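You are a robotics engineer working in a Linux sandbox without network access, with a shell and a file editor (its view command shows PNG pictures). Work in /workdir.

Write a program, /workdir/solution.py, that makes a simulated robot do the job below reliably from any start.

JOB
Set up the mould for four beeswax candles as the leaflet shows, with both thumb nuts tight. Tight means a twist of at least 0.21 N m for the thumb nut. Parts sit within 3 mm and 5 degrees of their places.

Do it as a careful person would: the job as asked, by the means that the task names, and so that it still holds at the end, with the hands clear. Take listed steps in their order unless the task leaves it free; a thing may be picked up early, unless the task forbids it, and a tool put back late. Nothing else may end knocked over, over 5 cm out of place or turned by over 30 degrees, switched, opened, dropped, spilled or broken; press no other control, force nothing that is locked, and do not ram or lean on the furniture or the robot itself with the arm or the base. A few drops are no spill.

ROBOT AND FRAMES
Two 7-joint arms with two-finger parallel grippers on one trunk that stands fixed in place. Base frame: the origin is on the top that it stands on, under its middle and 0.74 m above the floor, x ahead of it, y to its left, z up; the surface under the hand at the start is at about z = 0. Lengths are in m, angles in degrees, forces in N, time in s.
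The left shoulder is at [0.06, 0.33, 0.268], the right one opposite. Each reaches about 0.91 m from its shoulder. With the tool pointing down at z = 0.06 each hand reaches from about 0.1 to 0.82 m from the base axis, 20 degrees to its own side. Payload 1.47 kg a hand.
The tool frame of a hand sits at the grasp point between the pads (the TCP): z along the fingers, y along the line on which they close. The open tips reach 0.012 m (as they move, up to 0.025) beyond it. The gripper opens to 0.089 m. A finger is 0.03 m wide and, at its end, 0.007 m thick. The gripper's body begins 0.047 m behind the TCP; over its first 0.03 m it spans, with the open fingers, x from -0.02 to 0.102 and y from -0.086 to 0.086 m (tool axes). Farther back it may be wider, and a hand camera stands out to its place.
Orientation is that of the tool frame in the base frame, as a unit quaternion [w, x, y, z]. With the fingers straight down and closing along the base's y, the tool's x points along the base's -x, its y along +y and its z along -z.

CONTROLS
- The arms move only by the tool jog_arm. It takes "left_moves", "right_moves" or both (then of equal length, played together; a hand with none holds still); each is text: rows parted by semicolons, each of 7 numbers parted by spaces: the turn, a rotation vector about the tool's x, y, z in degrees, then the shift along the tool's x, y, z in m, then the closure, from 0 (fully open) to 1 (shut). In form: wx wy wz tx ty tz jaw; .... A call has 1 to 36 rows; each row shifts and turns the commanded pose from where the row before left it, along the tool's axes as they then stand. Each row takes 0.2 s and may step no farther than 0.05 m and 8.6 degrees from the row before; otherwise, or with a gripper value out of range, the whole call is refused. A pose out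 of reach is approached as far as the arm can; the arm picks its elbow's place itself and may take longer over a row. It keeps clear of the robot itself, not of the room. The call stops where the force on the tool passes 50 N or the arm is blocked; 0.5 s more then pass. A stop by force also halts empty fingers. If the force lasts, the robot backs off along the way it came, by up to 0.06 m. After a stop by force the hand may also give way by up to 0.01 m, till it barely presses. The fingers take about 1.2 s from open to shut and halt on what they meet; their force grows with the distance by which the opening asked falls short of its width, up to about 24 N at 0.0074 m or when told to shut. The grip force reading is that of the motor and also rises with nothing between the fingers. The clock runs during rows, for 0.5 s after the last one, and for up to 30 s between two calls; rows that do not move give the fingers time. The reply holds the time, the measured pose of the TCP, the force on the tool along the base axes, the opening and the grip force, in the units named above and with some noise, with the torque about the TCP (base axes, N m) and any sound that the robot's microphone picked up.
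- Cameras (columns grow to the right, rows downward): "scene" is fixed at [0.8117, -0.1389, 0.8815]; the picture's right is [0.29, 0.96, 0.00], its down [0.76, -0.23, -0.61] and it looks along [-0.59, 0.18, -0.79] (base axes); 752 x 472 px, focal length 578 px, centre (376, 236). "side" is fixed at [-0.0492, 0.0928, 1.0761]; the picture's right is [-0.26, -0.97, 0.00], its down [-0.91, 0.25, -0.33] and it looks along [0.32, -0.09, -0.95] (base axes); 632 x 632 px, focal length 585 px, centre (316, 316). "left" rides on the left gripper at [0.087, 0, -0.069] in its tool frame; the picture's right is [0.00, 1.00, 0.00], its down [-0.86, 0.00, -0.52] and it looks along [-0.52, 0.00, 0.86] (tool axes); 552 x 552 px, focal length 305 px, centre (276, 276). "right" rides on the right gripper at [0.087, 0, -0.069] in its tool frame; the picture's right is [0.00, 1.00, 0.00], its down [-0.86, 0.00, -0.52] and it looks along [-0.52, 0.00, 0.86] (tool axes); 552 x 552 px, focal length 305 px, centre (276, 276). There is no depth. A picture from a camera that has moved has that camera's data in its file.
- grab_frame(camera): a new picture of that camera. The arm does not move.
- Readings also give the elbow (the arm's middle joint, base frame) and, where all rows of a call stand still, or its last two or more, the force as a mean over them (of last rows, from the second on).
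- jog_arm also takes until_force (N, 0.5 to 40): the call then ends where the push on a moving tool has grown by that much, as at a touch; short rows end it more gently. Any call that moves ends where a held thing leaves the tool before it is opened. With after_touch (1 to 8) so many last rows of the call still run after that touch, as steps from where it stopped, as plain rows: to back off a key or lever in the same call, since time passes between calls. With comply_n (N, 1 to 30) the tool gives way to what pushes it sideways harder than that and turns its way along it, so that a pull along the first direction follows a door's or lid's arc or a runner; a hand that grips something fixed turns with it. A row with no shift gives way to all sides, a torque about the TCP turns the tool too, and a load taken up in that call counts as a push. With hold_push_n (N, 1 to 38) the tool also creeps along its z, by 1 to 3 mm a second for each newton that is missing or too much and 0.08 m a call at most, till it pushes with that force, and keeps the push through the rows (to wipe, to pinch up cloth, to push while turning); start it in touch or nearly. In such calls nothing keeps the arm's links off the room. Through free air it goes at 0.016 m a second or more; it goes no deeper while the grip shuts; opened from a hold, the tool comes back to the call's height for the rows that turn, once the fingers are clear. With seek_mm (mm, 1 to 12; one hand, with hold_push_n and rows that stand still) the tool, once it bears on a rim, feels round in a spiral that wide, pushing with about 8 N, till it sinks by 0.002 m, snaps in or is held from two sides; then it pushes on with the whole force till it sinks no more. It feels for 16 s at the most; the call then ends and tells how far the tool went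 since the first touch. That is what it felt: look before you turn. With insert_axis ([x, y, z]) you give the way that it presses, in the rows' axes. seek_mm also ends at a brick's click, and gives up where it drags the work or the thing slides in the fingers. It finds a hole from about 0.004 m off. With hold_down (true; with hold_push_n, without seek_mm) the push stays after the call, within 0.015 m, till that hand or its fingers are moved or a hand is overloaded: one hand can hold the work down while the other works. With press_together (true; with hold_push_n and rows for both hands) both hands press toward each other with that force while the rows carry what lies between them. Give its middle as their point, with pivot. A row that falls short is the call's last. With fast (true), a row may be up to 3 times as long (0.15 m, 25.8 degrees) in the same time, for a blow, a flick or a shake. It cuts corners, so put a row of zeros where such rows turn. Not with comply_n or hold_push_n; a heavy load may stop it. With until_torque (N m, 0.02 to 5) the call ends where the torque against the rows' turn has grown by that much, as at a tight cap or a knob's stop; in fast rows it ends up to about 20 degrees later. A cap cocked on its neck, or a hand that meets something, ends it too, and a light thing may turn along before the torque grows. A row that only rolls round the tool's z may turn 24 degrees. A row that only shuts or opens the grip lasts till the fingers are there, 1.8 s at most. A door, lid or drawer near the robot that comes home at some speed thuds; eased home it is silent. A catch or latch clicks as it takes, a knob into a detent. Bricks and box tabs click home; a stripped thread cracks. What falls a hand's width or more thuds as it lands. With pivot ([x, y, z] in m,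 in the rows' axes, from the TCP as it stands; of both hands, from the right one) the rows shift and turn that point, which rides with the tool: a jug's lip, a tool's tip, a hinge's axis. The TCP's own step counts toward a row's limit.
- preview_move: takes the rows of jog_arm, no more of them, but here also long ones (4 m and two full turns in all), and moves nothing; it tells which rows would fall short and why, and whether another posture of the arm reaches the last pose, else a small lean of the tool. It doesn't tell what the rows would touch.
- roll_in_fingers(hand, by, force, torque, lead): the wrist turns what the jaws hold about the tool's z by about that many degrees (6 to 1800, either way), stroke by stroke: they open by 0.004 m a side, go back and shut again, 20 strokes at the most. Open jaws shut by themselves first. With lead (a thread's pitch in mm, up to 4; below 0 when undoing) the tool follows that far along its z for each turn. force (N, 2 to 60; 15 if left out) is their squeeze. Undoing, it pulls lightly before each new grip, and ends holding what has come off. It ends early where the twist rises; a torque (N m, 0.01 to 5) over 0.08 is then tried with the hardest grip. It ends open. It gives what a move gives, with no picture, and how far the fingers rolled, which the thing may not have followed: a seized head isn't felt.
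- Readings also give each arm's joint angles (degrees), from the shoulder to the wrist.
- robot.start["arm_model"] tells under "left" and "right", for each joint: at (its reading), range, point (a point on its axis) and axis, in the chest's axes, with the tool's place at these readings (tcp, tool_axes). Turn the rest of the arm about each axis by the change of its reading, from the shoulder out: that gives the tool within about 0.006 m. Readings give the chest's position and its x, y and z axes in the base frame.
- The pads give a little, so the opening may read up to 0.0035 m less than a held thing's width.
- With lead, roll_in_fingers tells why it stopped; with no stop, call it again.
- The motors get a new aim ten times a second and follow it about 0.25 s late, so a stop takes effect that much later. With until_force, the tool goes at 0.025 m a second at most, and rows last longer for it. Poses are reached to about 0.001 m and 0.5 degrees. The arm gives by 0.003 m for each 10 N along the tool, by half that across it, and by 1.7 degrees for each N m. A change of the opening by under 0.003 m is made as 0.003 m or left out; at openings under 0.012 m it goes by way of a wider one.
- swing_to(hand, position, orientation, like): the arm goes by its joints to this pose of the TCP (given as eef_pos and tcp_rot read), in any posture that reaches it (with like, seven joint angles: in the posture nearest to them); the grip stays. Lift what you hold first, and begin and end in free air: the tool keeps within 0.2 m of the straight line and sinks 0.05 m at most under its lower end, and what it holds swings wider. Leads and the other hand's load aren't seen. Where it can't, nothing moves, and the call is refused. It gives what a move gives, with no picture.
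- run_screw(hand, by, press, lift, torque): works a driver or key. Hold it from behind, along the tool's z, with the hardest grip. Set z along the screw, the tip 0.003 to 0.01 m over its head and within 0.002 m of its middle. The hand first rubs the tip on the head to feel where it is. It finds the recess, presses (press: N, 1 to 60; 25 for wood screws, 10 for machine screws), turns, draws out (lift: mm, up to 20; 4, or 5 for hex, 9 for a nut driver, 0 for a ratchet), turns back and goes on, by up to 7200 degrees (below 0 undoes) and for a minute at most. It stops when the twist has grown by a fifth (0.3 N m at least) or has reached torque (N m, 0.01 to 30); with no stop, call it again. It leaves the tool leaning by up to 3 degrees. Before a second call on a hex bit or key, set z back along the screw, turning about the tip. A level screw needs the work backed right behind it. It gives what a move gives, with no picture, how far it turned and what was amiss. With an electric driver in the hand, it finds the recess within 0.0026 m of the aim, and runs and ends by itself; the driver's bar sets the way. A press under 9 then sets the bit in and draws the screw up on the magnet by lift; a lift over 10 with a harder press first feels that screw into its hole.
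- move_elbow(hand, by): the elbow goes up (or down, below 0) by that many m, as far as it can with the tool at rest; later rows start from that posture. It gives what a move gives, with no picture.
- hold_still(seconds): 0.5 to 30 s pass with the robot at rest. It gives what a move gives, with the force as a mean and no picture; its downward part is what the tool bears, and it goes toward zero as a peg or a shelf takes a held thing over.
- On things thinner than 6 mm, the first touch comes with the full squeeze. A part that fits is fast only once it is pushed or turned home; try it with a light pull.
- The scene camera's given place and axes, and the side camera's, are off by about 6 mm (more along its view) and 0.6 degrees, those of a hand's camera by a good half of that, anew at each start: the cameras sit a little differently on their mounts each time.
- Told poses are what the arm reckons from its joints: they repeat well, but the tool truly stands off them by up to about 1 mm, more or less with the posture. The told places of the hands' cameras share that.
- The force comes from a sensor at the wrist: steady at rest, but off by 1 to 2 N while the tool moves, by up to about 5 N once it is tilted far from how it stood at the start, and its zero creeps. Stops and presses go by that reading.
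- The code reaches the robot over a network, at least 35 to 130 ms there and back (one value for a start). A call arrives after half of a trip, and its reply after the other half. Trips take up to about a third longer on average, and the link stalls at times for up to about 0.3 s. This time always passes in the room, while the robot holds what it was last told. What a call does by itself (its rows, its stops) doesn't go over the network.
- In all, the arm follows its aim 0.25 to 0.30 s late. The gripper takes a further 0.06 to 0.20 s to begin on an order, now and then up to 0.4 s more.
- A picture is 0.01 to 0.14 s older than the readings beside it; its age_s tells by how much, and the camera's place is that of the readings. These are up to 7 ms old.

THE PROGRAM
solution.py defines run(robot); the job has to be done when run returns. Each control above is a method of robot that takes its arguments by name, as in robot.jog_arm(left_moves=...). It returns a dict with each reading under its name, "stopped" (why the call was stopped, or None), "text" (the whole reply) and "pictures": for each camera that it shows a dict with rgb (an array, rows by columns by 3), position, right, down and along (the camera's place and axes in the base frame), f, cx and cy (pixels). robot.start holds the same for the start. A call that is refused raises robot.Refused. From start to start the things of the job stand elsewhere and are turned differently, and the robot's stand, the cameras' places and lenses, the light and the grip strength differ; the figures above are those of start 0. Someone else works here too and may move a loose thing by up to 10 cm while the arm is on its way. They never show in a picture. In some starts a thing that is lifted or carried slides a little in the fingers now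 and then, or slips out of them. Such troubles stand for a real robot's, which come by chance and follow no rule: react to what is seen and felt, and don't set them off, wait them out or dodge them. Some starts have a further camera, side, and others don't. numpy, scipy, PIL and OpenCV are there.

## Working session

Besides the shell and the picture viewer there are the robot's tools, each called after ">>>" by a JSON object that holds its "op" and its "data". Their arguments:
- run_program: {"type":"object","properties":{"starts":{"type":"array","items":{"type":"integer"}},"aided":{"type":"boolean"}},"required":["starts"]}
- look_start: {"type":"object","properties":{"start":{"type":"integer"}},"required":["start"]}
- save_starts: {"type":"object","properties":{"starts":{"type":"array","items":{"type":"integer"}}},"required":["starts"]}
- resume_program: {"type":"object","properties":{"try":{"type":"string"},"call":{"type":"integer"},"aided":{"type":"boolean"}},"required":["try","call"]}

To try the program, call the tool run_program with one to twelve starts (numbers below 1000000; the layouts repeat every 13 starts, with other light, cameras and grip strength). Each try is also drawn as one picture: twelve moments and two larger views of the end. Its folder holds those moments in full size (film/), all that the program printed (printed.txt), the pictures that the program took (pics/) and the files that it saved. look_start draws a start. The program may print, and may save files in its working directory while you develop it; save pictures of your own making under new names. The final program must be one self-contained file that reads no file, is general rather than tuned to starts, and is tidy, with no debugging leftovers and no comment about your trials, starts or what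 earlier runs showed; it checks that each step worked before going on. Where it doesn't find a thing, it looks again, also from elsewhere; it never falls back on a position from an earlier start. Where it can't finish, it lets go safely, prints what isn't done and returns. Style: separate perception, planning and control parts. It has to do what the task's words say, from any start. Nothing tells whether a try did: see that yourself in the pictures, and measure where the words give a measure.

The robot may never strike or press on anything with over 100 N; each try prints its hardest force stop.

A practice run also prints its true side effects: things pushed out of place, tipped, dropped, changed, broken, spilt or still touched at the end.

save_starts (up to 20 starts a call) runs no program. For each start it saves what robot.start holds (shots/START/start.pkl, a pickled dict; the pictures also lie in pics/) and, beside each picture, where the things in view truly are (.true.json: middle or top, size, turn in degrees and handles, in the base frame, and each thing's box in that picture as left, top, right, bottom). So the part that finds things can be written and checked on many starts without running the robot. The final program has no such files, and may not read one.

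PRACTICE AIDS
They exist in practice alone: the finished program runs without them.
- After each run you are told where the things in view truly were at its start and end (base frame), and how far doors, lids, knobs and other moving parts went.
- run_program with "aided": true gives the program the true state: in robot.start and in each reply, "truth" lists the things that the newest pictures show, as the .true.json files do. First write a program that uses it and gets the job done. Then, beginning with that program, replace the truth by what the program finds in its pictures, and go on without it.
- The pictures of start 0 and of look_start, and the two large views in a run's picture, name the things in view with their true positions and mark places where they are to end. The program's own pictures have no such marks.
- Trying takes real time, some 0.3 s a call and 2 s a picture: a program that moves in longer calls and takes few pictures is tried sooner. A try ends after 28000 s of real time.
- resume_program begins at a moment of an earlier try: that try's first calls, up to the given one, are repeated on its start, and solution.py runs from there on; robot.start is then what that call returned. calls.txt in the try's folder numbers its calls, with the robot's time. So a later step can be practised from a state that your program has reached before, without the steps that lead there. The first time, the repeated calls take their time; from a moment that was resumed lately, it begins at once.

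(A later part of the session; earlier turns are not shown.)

>>> {"op": "run_program", "data": {"starts": [1,2,3,4,5,6,7,8,9,10,11,12]}}

```text
start 1: the program ran to its end; ended at 59 s after 39 calls; force stops 0; side effects: none; picture: runs/022_start1/film.png
truly, at the start (base frame, m): mould foot middle [0.228, 0.031, 0.063], turned -93.0 degrees; mould tube middle [0.21, -0.184, 0.048], turned -95.0 degrees; wick pin middle [0.361, -0.172, 0.065], turned -95.0 degrees; mould tube middle [0.202, -0.284, 0.048], turned -95.0 degrees; wick pin middle [0.357, -0.222, 0.065], turned -95.0 degrees; mould tube middle [0.289, -0.191, 0.048], turned -95.0 degrees; wick pin middle [0.352, -0.271, 0.065], turned -95.0 degrees; mould tube middle [0.281, -0.29, 0.048], turned -95.0 degrees; wick pin middle [0.349, -0.321, 0.065], turned -95.0 degrees; pouring pan middle [0.338, 0.341, 0.025], turned -83.0 degrees; wick bar middle [0.267, 0.331, 0.021], turned -83.0 degrees; thumb nut middle [0.201, 0.373, 0.015], turned -83.0 degrees; thumb nut middle [0.214, 0.274, 0.015], turned -83.0 degrees; mould leaflet middle [0.579, 0.012, 0.133], turned -82.0 degrees; mould tube board middle [0.27, -0.239, 0.027], turned -95.0 degrees; mould pan board middle [0.279, 0.333, 0.008], turned -83.0 degrees
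truly, at the end (base frame, m): mould foot middle [0.228, 0.031, 0.063], turned -93.0 degrees; mould tube middle [0.21, -0.184, 0.048], turned -95.0 degrees; wick pin middle [0.361, -0.172, 0.065], turned -95.0 degrees; mould tube middle [0.202, -0.284, 0.048], turned -95.0 degrees; wick pin middle [0.357, -0.222, 0.065], turned -95.0 degrees; mould tube middle [0.289, -0.191, 0.048], turned -95.0 degrees; wick pin middle [0.352, -0.271, 0.065], turned -95.0 degrees; mould tube middle [0.281, -0.29, 0.048], turned -95.0 degrees; wick pin middle [0.349, -0.321, 0.065], turned -95.0 degrees; pouring pan middle [0.338, 0.341, 0.025], turned -83.0 degrees; wick bar middle [0.267, 0.331, 0.021], turned -83.0 degrees; thumb nut middle [0.201, 0.373, 0.015], turned -83.0 degrees; thumb nut middle [0.214, 0.274, 0.015], turned -83.0 degrees; mould pan board middle [0.279, 0.333, 0.008], turned -83.0 degrees; yellow t-shirt middle [0.287, -0.485, 0.033], its own corners (two of the hem, then the upper outer ends) [[0.29, -0.551, 0.002], [0.292, -0.495, 0.001], [0.385, -0.457, 0.001], [0.209, -0.543, 0.006]], the middle of its top edge [0.293, -0.403, 0.002], 20% lying open; checked napkin middle [0.277, 0.571, 0.025], its own corners [[0.246, 0.574, 0.001], [0.306, 0.498, 0.005], [0.352, 0.575, 0.039], [0.188, 0.604, 0.002]], 20% lying open
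[0.0, -0.0001, 0.2678] [  78.1  -32.6  -45.9  123.2  -23.1   81.4 -139.4] [  53.5  -17.7  -15.6  123.9   -4.9   73.2 -140. ] [0.4138 0.2079 0.308 ] [ 0.378  -0.1028  0.2906]
 t31.6 r p[256.9  54.  200.2] tilt[-0.2 -0.1] F[0.1 0.  0.1] T[0.01 0.   0.  ] w88.7 g0.1 J[ 27  32  53  92 154 -70 -95]  
 t53.4 l p[257.2  -6.2 200.2] tilt[-0.1 -0. ] F[-0.1  0.  -0.1] T[ 0.   -0.01 -0.01] w88.7 g0.1 J[ 10  27  66 104 154 -66 -95]

start 2: the program ran to its end; ended at 59 s after 39 calls; force stops 0; side effects: none; picture: runs/022_start2/film.png
truly, at the start (base frame, m): mould foot middle [0.224, 0.02, 0.063], turned -93.0 degrees; mould tube middle [0.208, -0.18, 0.048], turned -90.0 degrees; wick pin middle [0.358, -0.156, 0.065], turned -90.0 degrees; mould tube middle [0.208, -0.28, 0.048], turned -90.0 degrees; wick pin middle [0.358, -0.206, 0.065], turned -90.0 degrees; mould tube middle [0.288, -0.18, 0.048], turned -90.0 degrees; wick pin middle [0.357, -0.255, 0.065], turned -90.0 degrees; mould tube middle [0.288, -0.28, 0.048], turned -90.0 degrees; wick pin middle [0.357, -0.306, 0.065], turned -90.0 degrees; pouring pan middle [0.349, 0.337, 0.025], turned -85.0 degrees; wick bar middle [0.277, 0.33, 0.021], turned -85.0 degrees; thumb nut middle [0.213, 0.375, 0.015], turned -85.0 degrees; thumb nut middle [0.222, 0.275, 0.015], turned -85.0 degrees; mould leaflet middle [0.568, 0.127, 0.133], turned -80.0 degrees; mould pan board middle [0.289, 0.332, 0.008], turned -85.0 degrees; mould tube board middle [0.273, -0.23, 0.027], turned -90.0 degrees
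truly, at the end (base frame, m): mould foot middle [0.224, 0.02, 0.063], turned -93.0 degrees; mould tube middle [0.208, -0.18, 0.048], turned -90.0 degrees; wick pin middle [0.358, -0.156, 0.065], turned -90.0 degrees; mould tube middle [0.208, -0.28, 0.048], turned -90.0 degrees; wick pin middle [0.358, -0.206, 0.065], turned -90.0 degrees; mould tube middle [0.288, -0.18, 0.048], turned -90.0 degrees; wick pin middle [0.357, -0.255, 0.065], turned -90.0 degrees; mould tube middle [0.288, -0.28, 0.048], turned -90.0 degrees; wick pin middle [0.357, -0.306, 0.065], turned -90.0 degrees; pouring pan middle [0.349, 0.337, 0.025], turned -85.0 degrees; wick bar middle [0.277, 0.33, 0.021], turned -85.0 degrees; thumb nut middle [0.213, 0.375, 0.015], turned -85.0 degrees; thumb nut middle [0.222, 0.275, 0.015], turned -85.0 degrees; mould pan board middle [0.289, 0.332, 0.008], turned -85.0 degrees; yellow t-shirt middle [0.287, -0.485, 0.033], its own corners (two of the hem, then the upper outer ends) [[0.29, -0.551, 0.002], [0.292, -0.495, 0.001], [0.385, -0.457, 0.001], [0.209, -0.543, 0.006]], the middle of its top edge [0.293, -0.403, 0.002], 20% lying open; checked napkin middle [0.277, 0.571, 0.025], its own corners [[0.246, 0.574, 0.001], [0.306, 0.498, 0.005], [0.352, 0.575, 0.039], [0.188, 0.604, 0.002]], 20% lying open
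[-0.0, -0.0001, 0.2679] [  62.9  -40.3  -25.3  126.5  -16.    91.  -137.3] [  47.3  -17.5   -9.9  114.8   -3.    82.5 -141.8] [0.3308 0.2087 0.3557] [ 0.3775 -0.1041  0.3479]
 t31.7 r p[257.7  54.5 200.3] tilt[-0.1 -0. ] F[0.2 0.3 0. ] T[-0.04  0.03  0.  ] w88.8 g0.0 J[ 27  32  53  92 153 -70 -95]  
 t53.4 l p[257.1  -5.5 200. ] tilt[-0.2  0. ] F[ 0.2  0.  -0.3] T[0.   0.04 0.  ] w88.8 g0.0 J[ 10  27  66 104 154 -66 -95]

start 3: the program ran to its end; ended at 58 s after 39 calls; force stops 0; side effects: none; picture: runs/022_start3/film.png
truly, at the start (base frame, m): mould foot middle [0.215, 0.025, 0.063], turned -100.0 degrees; mould tube middle [0.22, -0.18, 0.048], turned -91.0 degrees; wick pin middle [0.37, -0.157, 0.065], turned -91.0 degrees; mould tube middle [0.219, -0.28, 0.048], turned -91.0 degrees; wick pin middle [0.37, -0.207, 0.065], turned -91.0 degrees; mould tube middle [0.3, -0.181, 0.048], turned -91.0 degrees; wick pin middle [0.369, -0.257, 0.065], turned -91.0 degrees; mould tube middle [0.299, -0.281, 0.048], turned -91.0 degrees; wick pin middle [0.369, -0.307, 0.065], turned -91.0 degrees; pouring pan middle [0.336, 0.32, 0.025], turned -92.0 degrees; wick bar middle [0.264, 0.322, 0.021], turned -92.0 degrees; thumb nut middle [0.206, 0.374, 0.015], turned -92.0 degrees; thumb nut middle [0.203, 0.274, 0.015], turned -92.0 degrees; mould leaflet middle [0.566, 0.06, 0.133], turned -87.0 degrees; mould tube board middle [0.285, -0.231, 0.027], turned -91.0 degrees; mould pan board middle [0.276, 0.322, 0.008], turned -92.0 degrees
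truly, at the end (base frame, m): mould foot middle [0.215, 0.025, 0.063], turned -100.0 degrees; mould tube middle [0.22, -0.18, 0.048], turned -91.0 degrees; wick pin middle [0.37, -0.157, 0.065], turned -91.0 degrees; mould tube middle [0.219, -0.28, 0.048], turned -91.0 degrees; wick pin middle [0.37, -0.207, 0.065], turned -91.0 degrees; mould tube middle [0.3, -0.181, 0.048], turned -91.0 degrees; wick pin middle [0.369, -0.257, 0.065], turned -91.0 degrees; mould tube middle [0.299, -0.281, 0.048], turned -91.0 degrees; wick pin middle [0.369, -0.307, 0.065], turned -91.0 degrees; pouring pan middle [0.336, 0.32, 0.025], turned -92.0 degrees; wick bar middle [0.264, 0.322, 0.021], turned -92.0 degrees; thumb nut middle [0.206, 0.374, 0.015], turned -92.0 degrees; thumb nut middle [0.203, 0.274, 0.015], turned -92.0 degrees; mould pan board middle [0.276, 0.322, 0.008], turned -92.0 degrees; yellow t-shirt middle [0.287, -0.485, 0.033], its own corners (two of the hem, then the upper outer ends) [[0.29, -0.551, 0.002], [0.292, -0.495, 0.001], [0.385, -0.457, 0.001], [0.209, -0.543, 0.006]], the middle of its top edge [0.293, -0.403, 0.002], 20% lying open; checked napkin middle [0.277, 0.571, 0.025], its own corners [[0.246, 0.574, 0.001], [0.306, 0.498, 0.005], [0.352, 0.575, 0.039], [0.188, 0.604, 0.002]], 20% lying open
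[-0.0001, 0.0001, 0.2679] [  82.1  -43.2  -46.6  124.4  -29.9   88.6 -134.7] [  48.2  -16.3  -10.5  120.1   -3.    76.  -141. ] [0.3977 0.2365 0.3188] [ 0.3803 -0.0963  0.3091]
 t31.2 r p[257.   54.  199.8] tilt[ 0.1 -0. ] F[-0.1  0.1  0. ] T[-0.01  0.    0.  ] w88.9 g0.1 J[ 27  32  54  93 153 -70 -94]  
 t52.3 l p[257.5  -5.7 199.8] tilt[-0.1 -0. ] F[-0.2 -0.1 -0.1] T[ 0.02 -0.02 -0.01] w88.9 g0.1 J[ 10  27  66 104 154 -66 -95]

start 4: the program ran to its end; ended at 58 s after 39 calls; force stops 0; side effects: none; picture: runs/022_start4/film.png
truly, at the start (base frame, m): mould foot middle [0.202, 0.024, 0.063], turned -90.0 degrees; mould tube middle [0.207, -0.189, 0.048], turned -86.0 degrees; wick pin middle [0.354, -0.153, 0.065], turned -86.0 degrees; mould tube middle [0.214, -0.288, 0.048], turned -86.0 degrees; wick pin middle [0.358, -0.203, 0.065], turned -86.0 degrees; mould tube middle [0.286, -0.183, 0.048], turned -86.0 degrees; wick pin middle [0.361, -0.252, 0.065], turned -86.0 degrees; mould tube middle [0.294, -0.282, 0.048], turned -86.0 degrees; wick pin middle [0.365, -0.303, 0.065], turned -86.0 degrees; pouring pan middle [0.333, 0.32, 0.025], turned -90.0 degrees; wick bar middle [0.261, 0.32, 0.021], turned -90.0 degrees; thumb nut middle [0.201, 0.37, 0.015], turned -90.0 degrees; thumb nut middle [0.201, 0.27, 0.015], turned -90.0 degrees; mould leaflet middle [0.582, 0.123, 0.133], turned -84.0 degrees; mould tube board middle [0.275, -0.234, 0.027], turned -86.0 degrees; mould pan board middle [0.273, 0.32, 0.008], turned -90.0 degrees
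truly, at the end (base frame, m): mould foot middle [0.202, 0.024, 0.063], turned -90.0 degrees; mould tube middle [0.207, -0.189, 0.048], turned -86.0 degrees; wick pin middle [0.354, -0.153, 0.065], turned -86.0 degrees; mould tube middle [0.214, -0.288, 0.048], turned -86.0 degrees; wick pin middle [0.358, -0.203, 0.065], turned -86.0 degrees; mould tube middle [0.286, -0.183, 0.048], turned -86.0 degrees; wick pin middle [0.361, -0.252, 0.065], turned -86.0 degrees; mould tube middle [0.294, -0.282, 0.048], turned -86.0 degrees; wick pin middle [0.365, -0.303, 0.065], turned -86.0 degrees; pouring pan middle [0.333, 0.32, 0.025], turned -90.0 degrees; wick bar middle [0.261, 0.32, 0.021], turned -90.0 degrees; thumb nut middle [0.201, 0.37, 0.015], turned -90.0 degrees; thumb nut middle [0.201, 0.27, 0.015], turned -90.0 degrees; mould pan board middle [0.273, 0.32, 0.008], turned -90.0 degrees; yellow t-shirt middle [0.287, -0.485, 0.033], its own corners (two of the hem, then the upper outer ends) [[0.29, -0.551, 0.002], [0.292, -0.495, 0.001], [0.385, -0.457, 0.001], [0.209, -0.542, 0.006]], the middle of its top edge [0.293, -0.403, 0.002], 20% lying open; checked napkin middle [0.277, 0.572, 0.025], its own corners [[0.246, 0.575, 0.001], [0.305, 0.499, 0.005], [0.352, 0.575, 0.039], [0.187, 0.604, 0.002]], 20% lying open
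[-0.0, 0.0, 0.268] [  36.6  -24.5  -15.8  123.1   -6.6   80.6 -156.9] [  52.2  -18.9  -14.8  122.6   -4.9   75.7 -140.6] [0.4032 0.2264 0.3289] [ 0.3761 -0.1094  0.3053]
 t31.3 r p[256.6  54.4 200.2] tilt[0.2 0.1] F[0.  0.3 0. ] T[-0.04  0.    0.  ] w88.8 g0.0 J[ 27  31  54  93 153 -70 -94]  
 t52.0 l p[257.3  -6.3 200. ] tilt[-0.1 -0.1] F[-0.2  0.2  0.2] T[-0.03 -0.02 -0.01] w88.8 g0.0 J[ 10  27  66 104 154 -66 -95]

start 5: the program ran to its end; ended at 57 s after 39 calls; force stops 0; side effects: none; picture: runs/022_start5/film.png
truly, at the start (base frame, m): mould foot middle [0.204, 0.029, 0.063], turned -91.0 degrees; mould tube middle [0.208, -0.18, 0.048], turned -90.0 degrees; wick pin middle [0.358, -0.156, 0.065], turned -90.0 degrees; mould tube middle [0.208, -0.28, 0.048], turned -90.0 degrees; wick pin middle [0.358, -0.206, 0.065], turned -90.0 degrees; mould tube middle [0.288, -0.18, 0.048], turned -90.0 degrees; wick pin middle [0.357, -0.255, 0.065], turned -90.0 degrees; mould tube middle [0.288, -0.28, 0.048], turned -90.0 degrees; wick pin middle [0.357, -0.306, 0.065], turned -90.0 degrees; pouring pan middle [0.328, 0.326, 0.025], turned -91.0 degrees; wick bar middle [0.256, 0.327, 0.021], turned -91.0 degrees; thumb nut middle [0.197, 0.377, 0.015], turned -91.0 degrees; thumb nut middle [0.196, 0.277, 0.015], turned -91.0 degrees; mould tube board middle [0.273, -0.23, 0.027], turned -90.0 degrees; mould leaflet middle [0.589, 0.036, 0.133], turned -92.0 degrees; mould pan board middle [0.268, 0.326, 0.008], turned -91.0 degrees
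truly, at the end (base frame, m): mould foot middle [0.204, 0.029, 0.063], turned -91.0 degrees; mould tube middle [0.208, -0.18, 0.048], turned -90.0 degrees; wick pin middle [0.358, -0.156, 0.065], turned -90.0 degrees; mould tube middle [0.208, -0.28, 0.048], turned -90.0 degrees; wick pin middle [0.358, -0.206, 0.065], turned -90.0 degrees; mould tube middle [0.288, -0.18, 0.048], turned -90.0 degrees; wick pin middle [0.357, -0.255, 0.065], turned -90.0 degrees; mould tube middle [0.288, -0.28, 0.048], turned -90.0 degrees; wick pin middle [0.357, -0.306, 0.065], turned -90.0 degrees; pouring pan middle [0.328, 0.326, 0.025], turned -91.0 degrees; wick bar middle [0.256, 0.327, 0.021], turned -91.0 degrees; thumb nut middle [0.197, 0.377, 0.015], turned -91.0 degrees; thumb nut middle [0.196, 0.277, 0.015], turned -91.0 degrees; mould pan board middle [0.268, 0.326, 0.008], turned -91.0 degrees; yellow t-shirt middle [0.287, -0.485, 0.033], its own corners (two of the hem, then the upper outer ends) [[0.29, -0.551, 0.002], [0.292, -0.495, 0.001], [0.385, -0.457, 0.001], [0.209, -0.543, 0.006]], the middle of its top edge [0.293, -0.403, 0.002], 20% lying open; checked napkin middle [0.277, 0.571, 0.025], its own corners [[0.246, 0.574, 0.001], [0.306, 0.498, 0.005], [0.352, 0.575, 0.039], [0.188, 0.604, 0.002]], 20% lying open
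[-0.0001, -0.0001, 0.2679] [  72.5  -25.4  -52.8  118.7  -20.4   78.  -153.1] [  81.3  -28.   -49.6  123.9  -21.5   76.3 -139.2] [0.4629 0.266  0.2996] [ 0.4236 -0.1866  0.2835]
 t31.2 r p[257.7  53.9 200.1] tilt[-0.2  0.1] F[ 0.1 -0.2  0.1] T[0.02 0.01 0.  ] w88.8 g0.0 J[ 27  31  53  92 154 -70 -95]  
 t51.5 l p[257.1  -5.9 200.3] tilt[0.1 0.1] F[0.1 0.  0.1] T[0.   0.01 0.  ] w88.8 g0.0 J[ 11  26  65 104 154 -66 -95]

start 6: the program ran to its end; ended at 56 s after 39 calls; force stops 0; side effects: none; picture: runs/022_start6/film.png
truly, at the start (base frame, m): mould foot middle [0.208, 0.029, 0.063], turned -98.0 degrees; mould tube middle [0.218, -0.183, 0.048], turned -93.0 degrees; wick pin middle [0.369, -0.167, 0.065], turned -93.0 degrees; mould tube middle [0.212, -0.282, 0.048], turned -93.0 degrees; wick pin middle [0.366, -0.217, 0.065], turned -93.0 degrees; mould tube middle [0.298, -0.187, 0.048], turned -93.0 degrees; wick pin middle [0.363, -0.266, 0.065], turned -93.0 degrees; mould tube middle [0.292, -0.287, 0.048], turned -93.0 degrees; wick pin middle [0.36, -0.317, 0.065], turned -93.0 degrees; pouring pan middle [0.333, 0.32, 0.025], turned -90.0 degrees; wick bar middle [0.261, 0.32, 0.021], turned -90.0 degrees; thumb nut middle [0.201, 0.37, 0.015], turned -90.0 degrees; thumb nut middle [0.201, 0.27, 0.015], turned -90.0 degrees; mould leaflet middle [0.558, 0.004, 0.133], turned -99.0 degrees; mould tube board middle [0.28, -0.236, 0.027], turned -93.0 degrees; mould pan board middle [0.273, 0.32, 0.008], turned -90.0 degrees
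truly, at the end (base frame, m): mould foot middle [0.208, 0.029, 0.063], turned -98.0 degrees; mould tube middle [0.218, -0.183, 0.048], turned -93.0 degrees; wick pin middle [0.369, -0.167, 0.065], turned -93.0 degrees; mould tube middle [0.212, -0.282, 0.048], turned -93.0 degrees; wick pin middle [0.366, -0.217, 0.065], turned -93.0 degrees; mould tube middle [0.298, -0.187, 0.048], turned -93.0 degrees; wick pin middle [0.363, -0.266, 0.065], turned -93.0 degrees; mould tube middle [0.292, -0.287, 0.048], turned -93.0 degrees; wick pin middle [0.36, -0.317, 0.065], turned -93.0 degrees; pouring pan middle [0.333, 0.32, 0.025], turned -90.0 degrees; wick bar middle [0.261, 0.32, 0.021], turned -90.0 degrees; thumb nut middle [0.201, 0.37, 0.015], turned -90.0 degrees; thumb nut middle [0.201, 0.27, 0.015], turned -90.0 degrees; mould pan board middle [0.273, 0.32, 0.008], turned -90.0 degrees; yellow t-shirt middle [0.287, -0.485, 0.033], its own corners (two of the hem, then the upper outer ends) [[0.29, -0.551, 0.002], [0.292, -0.495, 0.001], [0.385, -0.457, 0.001], [0.209, -0.543, 0.006]], the middle of its top edge [0.293, -0.403, 0.002], 20% lying open; checked napkin middle [0.277, 0.571, 0.025], its own corners [[0.246, 0.574, 0.001], [0.306, 0.498, 0.005], [0.352, 0.575, 0.039], [0.188, 0.604, 0.002]], 20% lying open
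[0.0002, -0.0, 0.2679] [  77.1  -21.2  -47.2  124.9  -16.4   70.7 -142.7] [  57.8  -10.7  -28.4  117.7   -5.4   71.7 -148.5] [0.4309 0.1691 0.264 ] [ 0.4431 -0.1348  0.2843]
 t30.5 r p[257.2  54.4 200.4] tilt[-0.2 -0.1] F[-0.1 -0.1  0.1] T[ 0.01 -0.01  0.  ] w88.8 g0.1 J[ 27  32  53  92 154 -70 -95]  
 t50.5 l p[256.9  -6.2 199.8] tilt[-0.3  0.2] F[0.  0.  0.1] T[-0.01  0.01  0.  ] w88.8 g0.1 J[ 11  27  65 104 154 -67 -95]

start 7: the program ran to its end; ended at 60 s after 39 calls; force stops 0; side effects: none; picture: runs/022_start7/film.png
truly, at the start (base frame, m): mould foot middle [0.217, 0.025, 0.063], turned -87.0 degrees; mould tube middle [0.208, -0.18, 0.048], turned -90.0 degrees; wick pin middle [0.358, -0.156, 0.065], turned -90.0 degrees; mould tube middle [0.208, -0.28, 0.048], turned -90.0 degrees; wick pin middle [0.358, -0.206, 0.065], turned -90.0 degrees; mould tube middle [0.288, -0.18, 0.048], turned -90.0 degrees; wick pin middle [0.357, -0.255, 0.065], turned -90.0 degrees; mould tube middle [0.288, -0.28, 0.048], turned -90.0 degrees; wick pin middle [0.357, -0.306, 0.065], turned -90.0 degrees; pouring pan middle [0.336, 0.333, 0.025], turned -86.0 degrees; wick bar middle [0.264, 0.329, 0.021], turned -86.0 degrees; thumb nut middle [0.201, 0.375, 0.015], turned -86.0 degrees; thumb nut middle [0.207, 0.275, 0.015], turned -86.0 degrees; mould leaflet middle [0.577, -0.032, 0.133], turned -83.0 degrees; mould pan board middle [0.276, 0.33, 0.008], turned -86.0 degrees; mould tube board middle [0.273, -0.23, 0.027], turned -90.0 degrees
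truly, at the end (base frame, m): mould foot middle [0.217, 0.025, 0.063], turned -87.0 degrees; mould tube middle [0.208, -0.18, 0.048], turned -90.0 degrees; wick pin middle [0.358, -0.156, 0.065], turned -90.0 degrees; mould tube middle [0.208, -0.28, 0.048], turned -90.0 degrees; wick pin middle [0.358, -0.206, 0.065], turned -90.0 degrees; mould tube middle [0.288, -0.18, 0.048], turned -90.0 degrees; wick pin middle [0.357, -0.255, 0.065], turned -90.0 degrees; mould tube middle [0.288, -0.28, 0.048], turned -90.0 degrees; wick pin middle [0.357, -0.306, 0.065], turned -90.0 degrees; pouring pan middle [0.336, 0.333, 0.025], turned -86.0 degrees; wick bar middle [0.264, 0.329, 0.021], turned -86.0 degrees; thumb nut middle [0.201, 0.375, 0.015], turned -86.0 degrees; thumb nut middle [0.207, 0.275, 0.015], turned -86.0 degrees; mould pan board middle [0.276, 0.33, 0.008], turned -86.0 degrees; yellow t-shirt middle [0.287, -0.485, 0.033], its own corners (two of the hem, then the upper outer ends) [[0.29, -0.551, 0.002], [0.292, -0.495, 0.001], [0.385, -0.457, 0.001], [0.209, -0.543, 0.006]], the middle of its top edge [0.293, -0.403, 0.002], 20% lying open; checked napkin middle [0.277, 0.571, 0.025], its own corners [[0.246, 0.574, 0.001], [0.306, 0.498, 0.005], [0.352, 0.575, 0.039], [0.188, 0.604, 0.002]], 20% lying open
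[-0.0, -0.0001, 0.268] [  39.4  -16.2  -14.7  121.2   -4.1   74.5 -153.7] [  47.9  -19.1  -11.1  117.5   -3.6   81.3 -142. ] [0.428  0.1766 0.3001] [ 0.3746 -0.1132  0.339 ]
 t32.1 r p[257.3  53.9 199.7] tilt[-0.2  0. ] F[-0.1 -0.1 -0.3] T[ 0.01 -0.01 -0.01] w88.7 g0.1 J[ 26  32  54  92 154 -70 -94]  
 t53.6 l p[257.   -6.1 200.2] tilt[-0.1 -0.2] F[-0.2 -0.1  0. ] T[ 0.03 -0.03  0.  ] w88.7 g0.1 J[ 10  26  66 104 154 -66 -95]

start 8: the program ran to its end; ended at 59 s after 39 calls; force stops 0; side effects: none; picture: runs/022_start8/film.png
truly, at the start (base frame, m): mould foot middle [0.217, 0.024, 0.063], turned -89.0 degrees; mould tube middle [0.208, -0.18, 0.048], turned -90.0 degrees; wick pin middle [0.358, -0.156, 0.065], turned -90.0 degrees; mould tube middle [0.208, -0.28, 0.048], turned -90.0 degrees; wick pin middle [0.358, -0.206, 0.065], turned -90.0 degrees; mould tube middle [0.288, -0.18, 0.048], turned -90.0 degrees; wick pin middle [0.357, -0.255, 0.065], turned -90.0 degrees; mould tube middle [0.288, -0.28, 0.048], turned -90.0 degrees; wick pin middle [0.358, -0.306, 0.065], turned -90.0 degrees; pouring pan middle [0.34, 0.318, 0.025], turned -89.0 degrees; wick bar middle [0.268, 0.317, 0.021], turned -89.0 degrees; thumb nut middle [0.207, 0.367, 0.015], turned -89.0 degrees; thumb nut middle [0.209, 0.267, 0.015], turned -89.0 degrees; mould pan board middle [0.28, 0.318, 0.008], turned -89.0 degrees; mould leaflet middle [0.582, -0.058, 0.133], turned -82.0 degrees; mould tube board middle [0.273, -0.23, 0.027], turned -90.0 degrees
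truly, at the end (base frame, m): mould foot middle [0.217, 0.024, 0.063], turned -89.0 degrees; mould tube middle [0.208, -0.18, 0.048], turned -90.0 degrees; wick pin middle [0.358, -0.156, 0.065], turned -90.0 degrees; mould tube middle [0.208, -0.28, 0.048], turned -90.0 degrees; wick pin middle [0.358, -0.206, 0.065], turned -90.0 degrees; mould tube middle [0.288, -0.18, 0.048], turned -90.0 degrees; wick pin middle [0.357, -0.255, 0.065], turned -90.0 degrees; mould tube middle [0.288, -0.28, 0.048], turned -90.0 degrees; wick pin middle [0.358, -0.306, 0.065], turned -90.0 degrees; pouring pan middle [0.34, 0.318, 0.025], turned -89.0 degrees; wick bar middle [0.268, 0.317, 0.021], turned -89.0 degrees; thumb nut middle [0.207, 0.367, 0.015], turned -89.0 degrees; thumb nut middle [0.209, 0.267, 0.015], turned -89.0 degrees; mould pan board middle [0.28, 0.318, 0.008], turned -89.0 degrees; yellow t-shirt middle [0.287, -0.485, 0.033], its own corners (two of the hem, then the upper outer ends) [[0.29, -0.551, 0.002], [0.292, -0.495, 0.001], [0.385, -0.457, 0.001], [0.209, -0.542, 0.006]], the middle of its top edge [0.293, -0.403, 0.002], 20% lying open; checked napkin middle [0.277, 0.572, 0.025], its own corners [[0.246, 0.575, 0.001], [0.305, 0.499, 0.005], [0.352, 0.575, 0.039], [0.187, 0.604, 0.002]], 20% lying open
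[-0.0001, 0.0001, 0.2679] [  36.3  -26.2  -16.7  128.    -7.5   77.3 -157.2] [  64.2  -29.4  -25.2  119.7  -12.3   87.3 -137.6] [0.3985 0.2348 0.3061] [ 0.3585 -0.1599  0.36  ]
 t32.0 r p[256.6  54.5 200. ] tilt[-0.3 -0.1] F[ 0.  -0.2  0.1] T[ 0.02 -0.01  0.  ] w88.8 g0.1 J[ 27  32  54  92 153 -70 -94]  
 t53.2 l p[257.   -5.7 199.4] tilt[ 0.1 -0.3] F[-0.1  0.  -0.1] T[-0.01 -0.02  0.  ] w88.8 g0.1 J[ 10  26  66 105 154 -66 -95]

start 9: the program ran to its end; ended at 58 s after 39 calls; force stops 0; side effects: none; picture: runs/022_start9/film.png
truly, at the start (base frame, m): mould foot middle [0.23, 0.023, 0.063], turned -81.0 degrees; mould tube middle [0.208, -0.18, 0.048], turned -90.0 degrees; wick pin middle [0.358, -0.156, 0.065], turned -90.0 degrees; mould tube middle [0.208, -0.28, 0.048], turned -90.0 degrees; wick pin middle [0.358, -0.206, 0.065], turned -90.0 degrees; mould tube middle [0.288, -0.18, 0.048], turned -90.0 degrees; wick pin middle [0.357, -0.255, 0.065], turned -90.0 degrees; mould tube middle [0.288, -0.28, 0.048], turned -90.0 degrees; wick pin middle [0.358, -0.306, 0.065], turned -90.0 degrees; pouring pan middle [0.339, 0.333, 0.025], turned -84.0 degrees; wick bar middle [0.267, 0.326, 0.021], turned -84.0 degrees; thumb nut middle [0.202, 0.369, 0.015], turned -84.0 degrees; thumb nut middle [0.212, 0.27, 0.015], turned -84.0 degrees; mould leaflet middle [0.59, 0.029, 0.133], turned -87.0 degrees; mould pan board middle [0.279, 0.327, 0.008], turned -84.0 degrees; mould tube board middle [0.273, -0.23, 0.027], turned -90.0 degrees
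truly, at the end (base frame, m): mould foot middle [0.23, 0.023, 0.063], turned -81.0 degrees; mould tube middle [0.208, -0.18, 0.048], turned -90.0 degrees; wick pin middle [0.358, -0.156, 0.065], turned -90.0 degrees; mould tube middle [0.208, -0.28, 0.048], turned -90.0 degrees; wick pin middle [0.358, -0.206, 0.065], turned -90.0 degrees; mould tube middle [0.288, -0.18, 0.048], turned -90.0 degrees; wick pin middle [0.357, -0.255, 0.065], turned -90.0 degrees; mould tube middle [0.288, -0.28, 0.048], turned -90.0 degrees; wick pin middle [0.358, -0.306, 0.065], turned -90.0 degrees; pouring pan middle [0.339, 0.333, 0.025], turned -84.0 degrees; wick bar middle [0.267, 0.326, 0.021], turned -84.0 degrees; thumb nut middle [0.202, 0.369, 0.015], turned -84.0 degrees; thumb nut middle [0.212, 0.27, 0.015], turned -84.0 degrees; mould pan board middle [0.279, 0.327, 0.008], turned -84.0 degrees; yellow t-shirt middle [0.287, -0.485, 0.033], its own corners (two of the hem, then the upper outer ends) [[0.29, -0.551, 0.002], [0.292, -0.495, 0.001], [0.385, -0.457, 0.001], [0.209, -0.542, 0.006]], the middle of its top edge [0.293, -0.403, 0.002], 20% lying open; checked napkin middle [0.277, 0.572, 0.025], its own corners [[0.246, 0.575, 0.001], [0.305, 0.499, 0.005], [0.352, 0.575, 0.039], [0.187, 0.604, 0.002]], 20% lying open
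[0.0, -0.0, 0.2678] [  62.3  -34.5  -24.8  124.8  -13.8   87.3 -137.9] [  46.1  -15.    -7.9  113.4   -2.1   81.5 -141.2] [0.3456 0.1839 0.3488] [ 0.3811 -0.0889  0.3433]
 t31.5 r p[256.6  53.9 200.1] tilt[0. 0.] F[-0.2 -0.3 -0.4] T[ 0.05 -0.01  0.  ] w88.8 g0.1 J[ 27  31  53  93 154 -70 -95]  
 t52.5 l p[256.6  -5.7 200.1] tilt[-0.3  0.1] F[ 0.1 -0.4 -0.3] T[0.06 0.02 0.  ] w88.8 g0.1 J[ 10  27  66 104 154 -67 -95]

start 10: the program ran to its end; ended at 60 s after 39 calls; force stops 0; side effects: none; picture: runs/022_start10/film.png
truly, at the start (base frame, m): mould foot middle [0.229, 0.02, 0.063], turned -92.0 degrees; mould tube middle [0.208, -0.18, 0.048], turned -90.0 degrees; wick pin middle [0.358, -0.156, 0.065], turned -90.0 degrees; mould tube middle [0.208, -0.28, 0.048], turned -90.0 degrees; wick pin middle [0.358, -0.206, 0.065], turned -90.0 degrees; mould tube middle [0.288, -0.18, 0.048], turned -90.0 degrees; wick pin middle [0.357, -0.255, 0.065], turned -90.0 degrees; mould tube middle [0.288, -0.28, 0.048], turned -90.0 degrees; wick pin middle [0.357, -0.306, 0.065], turned -90.0 degrees; pouring pan middle [0.342, 0.337, 0.025], turned -86.0 degrees; wick bar middle [0.27, 0.332, 0.021], turned -86.0 degrees; thumb nut middle [0.206, 0.377, 0.015], turned -86.0 degrees; thumb nut middle [0.214, 0.277, 0.015], turned -86.0 degrees; mould tube board middle [0.273, -0.23, 0.027], turned -90.0 degrees; mould leaflet middle [0.601, 0.128, 0.133], turned -89.0 degrees; mould pan board middle [0.282, 0.333, 0.008], turned -86.0 degrees
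truly, at the end (base frame, m): mould foot middle [0.229, 0.02, 0.063], turned -92.0 degrees; mould tube middle [0.208, -0.18, 0.048], turned -90.0 degrees; wick pin middle [0.358, -0.156, 0.065], turned -90.0 degrees; mould tube middle [0.208, -0.28, 0.048], turned -90.0 degrees; wick pin middle [0.358, -0.206, 0.065], turned -90.0 degrees; mould tube middle [0.288, -0.18, 0.048], turned -90.0 degrees; wick pin middle [0.357, -0.255, 0.065], turned -90.0 degrees; mould tube middle [0.288, -0.28, 0.048], turned -90.0 degrees; wick pin middle [0.357, -0.306, 0.065], turned -90.0 degrees; pouring pan middle [0.342, 0.337, 0.025], turned -86.0 degrees; wick bar middle [0.27, 0.332, 0.021], turned -86.0 degrees; thumb nut middle [0.206, 0.377, 0.015], turned -86.0 degrees; thumb nut middle [0.214, 0.277, 0.015], turned -86.0 degrees; mould pan board middle [0.282, 0.333, 0.008], turned -86.0 degrees; yellow t-shirt middle [0.287, -0.485, 0.033], its own corners (two of the hem, then the upper outer ends) [[0.29, -0.551, 0.002], [0.292, -0.495, 0.001], [0.385, -0.457, 0.001], [0.209, -0.543, 0.006]], the middle of its top edge [0.293, -0.403, 0.002], 20% lying open; checked napkin middle [0.277, 0.571, 0.025], its own corners [[0.246, 0.574, 0.001], [0.306, 0.498, 0.005], [0.352, 0.575, 0.039], [0.188, 0.604, 0.002]], 20% lying open
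[0.0, -0.0001, 0.2679] [  35.3  -27.8  -16.4  126.3   -7.7   80.6 -158. ] [  83.   -21.2  -51.5  123.2  -17.3   71.3 -140.5] [0.393  0.2454 0.3241] [ 0.4343 -0.1596  0.2659]
 t32.4 r p[257.6  54.1 200.2] tilt[-0.1 -0. ] F[ 0.3 -0.3  0.3] T[0.06 0.03 0.  ] w88.8 g0.1 J[ 27  32  53  92 153 -70 -95]  
 t53.7 l p[256.7  -6.2 200.2] tilt[-0.2  0.1] F[-0.2 -0.1 -0.1] T[-0.01 -0.03  0.01] w88.8 g0.2 J[ 11  27  66 104 154 -66 -95]

start 11: the program ran to its end; ended at 57 s after 39 calls; force stops 0; side effects: none; picture: runs/022_start11/film.png
truly, at the start (base frame, m): mould foot middle [0.218, 0.033, 0.063], turned -90.0 degrees; mould tube middle [0.211, -0.187, 0.048], turned -86.0 degrees; wick pin middle [0.358, -0.152, 0.065], turned -86.0 degrees; mould tube middle [0.218, -0.287, 0.048], turned -86.0 degrees; wick pin middle [0.362, -0.201, 0.065], turned -86.0 degrees; mould tube middle [0.29, -0.181, 0.048], turned -86.0 degrees; wick pin middle [0.365, -0.251, 0.065], turned -86.0 degrees; mould tube middle [0.298, -0.281, 0.048], turned -86.0 degrees; wick pin middle [0.37, -0.301, 0.065], turned -86.0 degrees; pouring pan middle [0.333, 0.32, 0.025], turned -90.0 degrees; wick bar middle [0.261, 0.32, 0.021], turned -90.0 degrees; thumb nut middle [0.201, 0.37, 0.015], turned -90.0 degrees; thumb nut middle [0.201, 0.27, 0.015], turned -90.0 degrees; mould leaflet middle [0.591, 0.008, 0.133], turned -90.0 degrees; mould pan board middle [0.273, 0.32, 0.008], turned -90.0 degrees; mould tube board middle [0.279, -0.232, 0.027], turned -86.0 degrees
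truly, at the end (base frame, m): mould foot middle [0.218, 0.033, 0.063], turned -90.0 degrees; mould tube middle [0.211, -0.187, 0.048], turned -86.0 degrees; wick pin middle [0.358, -0.152, 0.065], turned -86.0 degrees; mould tube middle [0.218, -0.287, 0.048], turned -86.0 degrees; wick pin middle [0.362, -0.201, 0.065], turned -86.0 degrees; mould tube middle [0.29, -0.181, 0.048], turned -86.0 degrees; wick pin middle [0.365, -0.251, 0.065], turned -86.0 degrees; mould tube middle [0.298, -0.281, 0.048], turned -86.0 degrees; wick pin middle [0.37, -0.301, 0.065], turned -86.0 degrees; pouring pan middle [0.333, 0.32, 0.025], turned -90.0 degrees; wick bar middle [0.261, 0.32, 0.021], turned -90.0 degrees; thumb nut middle [0.201, 0.37, 0.015], turned -90.0 degrees; thumb nut middle [0.201, 0.27, 0.015], turned -90.0 degrees; mould pan board middle [0.273, 0.32, 0.008], turned -90.0 degrees; yellow t-shirt middle [0.287, -0.485, 0.033], its own corners (two of the hem, then the upper outer ends) [[0.29, -0.551, 0.002], [0.292, -0.495, 0.001], [0.385, -0.457, 0.001], [0.209, -0.543, 0.006]], the middle of its top edge [0.293, -0.403, 0.002], 20% lying open; checked napkin middle [0.277, 0.571, 0.025], its own corners [[0.246, 0.574, 0.001], [0.306, 0.498, 0.005], [0.352, 0.575, 0.039], [0.188, 0.604, 0.002]], 20% lying open
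[0.0, -0.0, 0.268] [  81.9  -39.3  -49.6  128.2  -29.3   80.9 -135.4] [  47.4  -17.8  -10.4  122.3   -3.3   75.3 -141.7] [0.4067 0.222  0.2829] [ 0.3774 -0.1053  0.3033]
 t30.7 r p[257.   53.6 200.3] tilt[-0.1 -0.1] F[-0.1 -0.2 -0.2] T[ 0.02 -0.02  0.  ] w88.7 g0.1 J[ 27  32  53  92 153 -70 -95]  
 t51.1 l p[256.6  -6.2 200. ] tilt[ 0.1 -0. ] F[-0.1  0.2 -0.1] T[-0.03  0.    0.  ] w88.7 g0.1 J[ 11  27  66 104 154 -66 -95]

start 12: the program ran to its end; ended at 58 s after 39 calls; force stops 0; side effects: none; picture: runs/022_start12/film.png
truly, at the start (base frame, m): mould foot middle [0.215, 0.019, 0.063], turned -86.0 degrees; mould tube middle [0.208, -0.18, 0.048], turned -90.0 degrees; wick pin middle [0.358, -0.156, 0.065], turned -90.0 degrees; mould tube middle [0.208, -0.28, 0.048], turned -90.0 degrees; wick pin middle [0.358, -0.206, 0.065], turned -90.0 degrees; mould tube middle [0.288, -0.18, 0.048], turned -90.0 degrees; wick pin middle [0.357, -0.255, 0.065], turned -90.0 degrees; mould tube middle [0.288, -0.28, 0.048], turned -90.0 degrees; wick pin middle [0.357, -0.306, 0.065], turned -90.0 degrees; pouring pan middle [0.341, 0.332, 0.025], turned -85.0 degrees; wick bar middle [0.27, 0.325, 0.021], turned -85.0 degrees; thumb nut middle [0.205, 0.37, 0.015], turned -85.0 degrees; thumb nut middle [0.214, 0.27, 0.015], turned -85.0 degrees; mould leaflet middle [0.576, 0.018, 0.133], turned -82.0 degrees; mould tube board middle [0.273, -0.23, 0.027], turned -90.0 degrees; mould pan board middle [0.282, 0.326, 0.008], turned -85.0 degrees
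truly, at the end (base frame, m): mould foot middle [0.215, 0.019, 0.063], turned -86.0 degrees; mould tube middle [0.208, -0.18, 0.048], turned -90.0 degrees; wick pin middle [0.358, -0.156, 0.065], turned -90.0 degrees; mould tube middle [0.208, -0.28, 0.048], turned -90.0 degrees; wick pin middle [0.358, -0.206, 0.065], turned -90.0 degrees; mould tube middle [0.288, -0.18, 0.048], turned -90.0 degrees; wick pin middle [0.357, -0.255, 0.065], turned -90.0 degrees; mould tube middle [0.288, -0.28, 0.048], turned -90.0 degrees; wick pin middle [0.357, -0.306, 0.065], turned -90.0 degrees; pouring pan middle [0.341, 0.332, 0.025], turned -85.0 degrees; wick bar middle [0.27, 0.325, 0.021], turned -85.0 degrees; thumb nut middle [0.205, 0.37, 0.015], turned -85.0 degrees; thumb nut middle [0.214, 0.27, 0.015], turned -85.0 degrees; mould pan board middle [0.282, 0.326, 0.008], turned -85.0 degrees; yellow t-shirt middle [0.287, -0.485, 0.033], its own corners (two of the hem, then the upper outer ends) [[0.29, -0.551, 0.002], [0.292, -0.495, 0.001], [0.385, -0.457, 0.001], [0.209, -0.543, 0.006]], the middle of its top edge [0.293, -0.403, 0.002], 20% lying open; checked napkin middle [0.277, 0.571, 0.025], its own corners [[0.246, 0.574, 0.001], [0.306, 0.498, 0.005], [0.352, 0.575, 0.039], [0.188, 0.604, 0.002]], 20% lying open
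[-0.0001, -0.0001, 0.268] [  61.   -35.1  -24.5  127.6  -13.9   85.1 -138.3] [  21.8    0.1    4.9  111.     0.    68.9 -153.3] [0.3451 0.1856 0.3345] [ 0.4857 -0.1165  0.2633]
 t31.6 r p[257.6  54.2 200.4] tilt[-0.1 -0.1] F[-0.1  0.1  0. ] T[-0.01 -0.03  0.  ] w88.9 g0.1 J[ 27  32  53  92 154 -70 -95]  
 t52.6 l p[256.8  -5.9 199.7] tilt[-0.  -0.3] F[0.1 0.1 0.2] T[-0.01  0.01  0.01] w88.9 g0.1 J[ 10  27  66 105 154 -66 -95]
```

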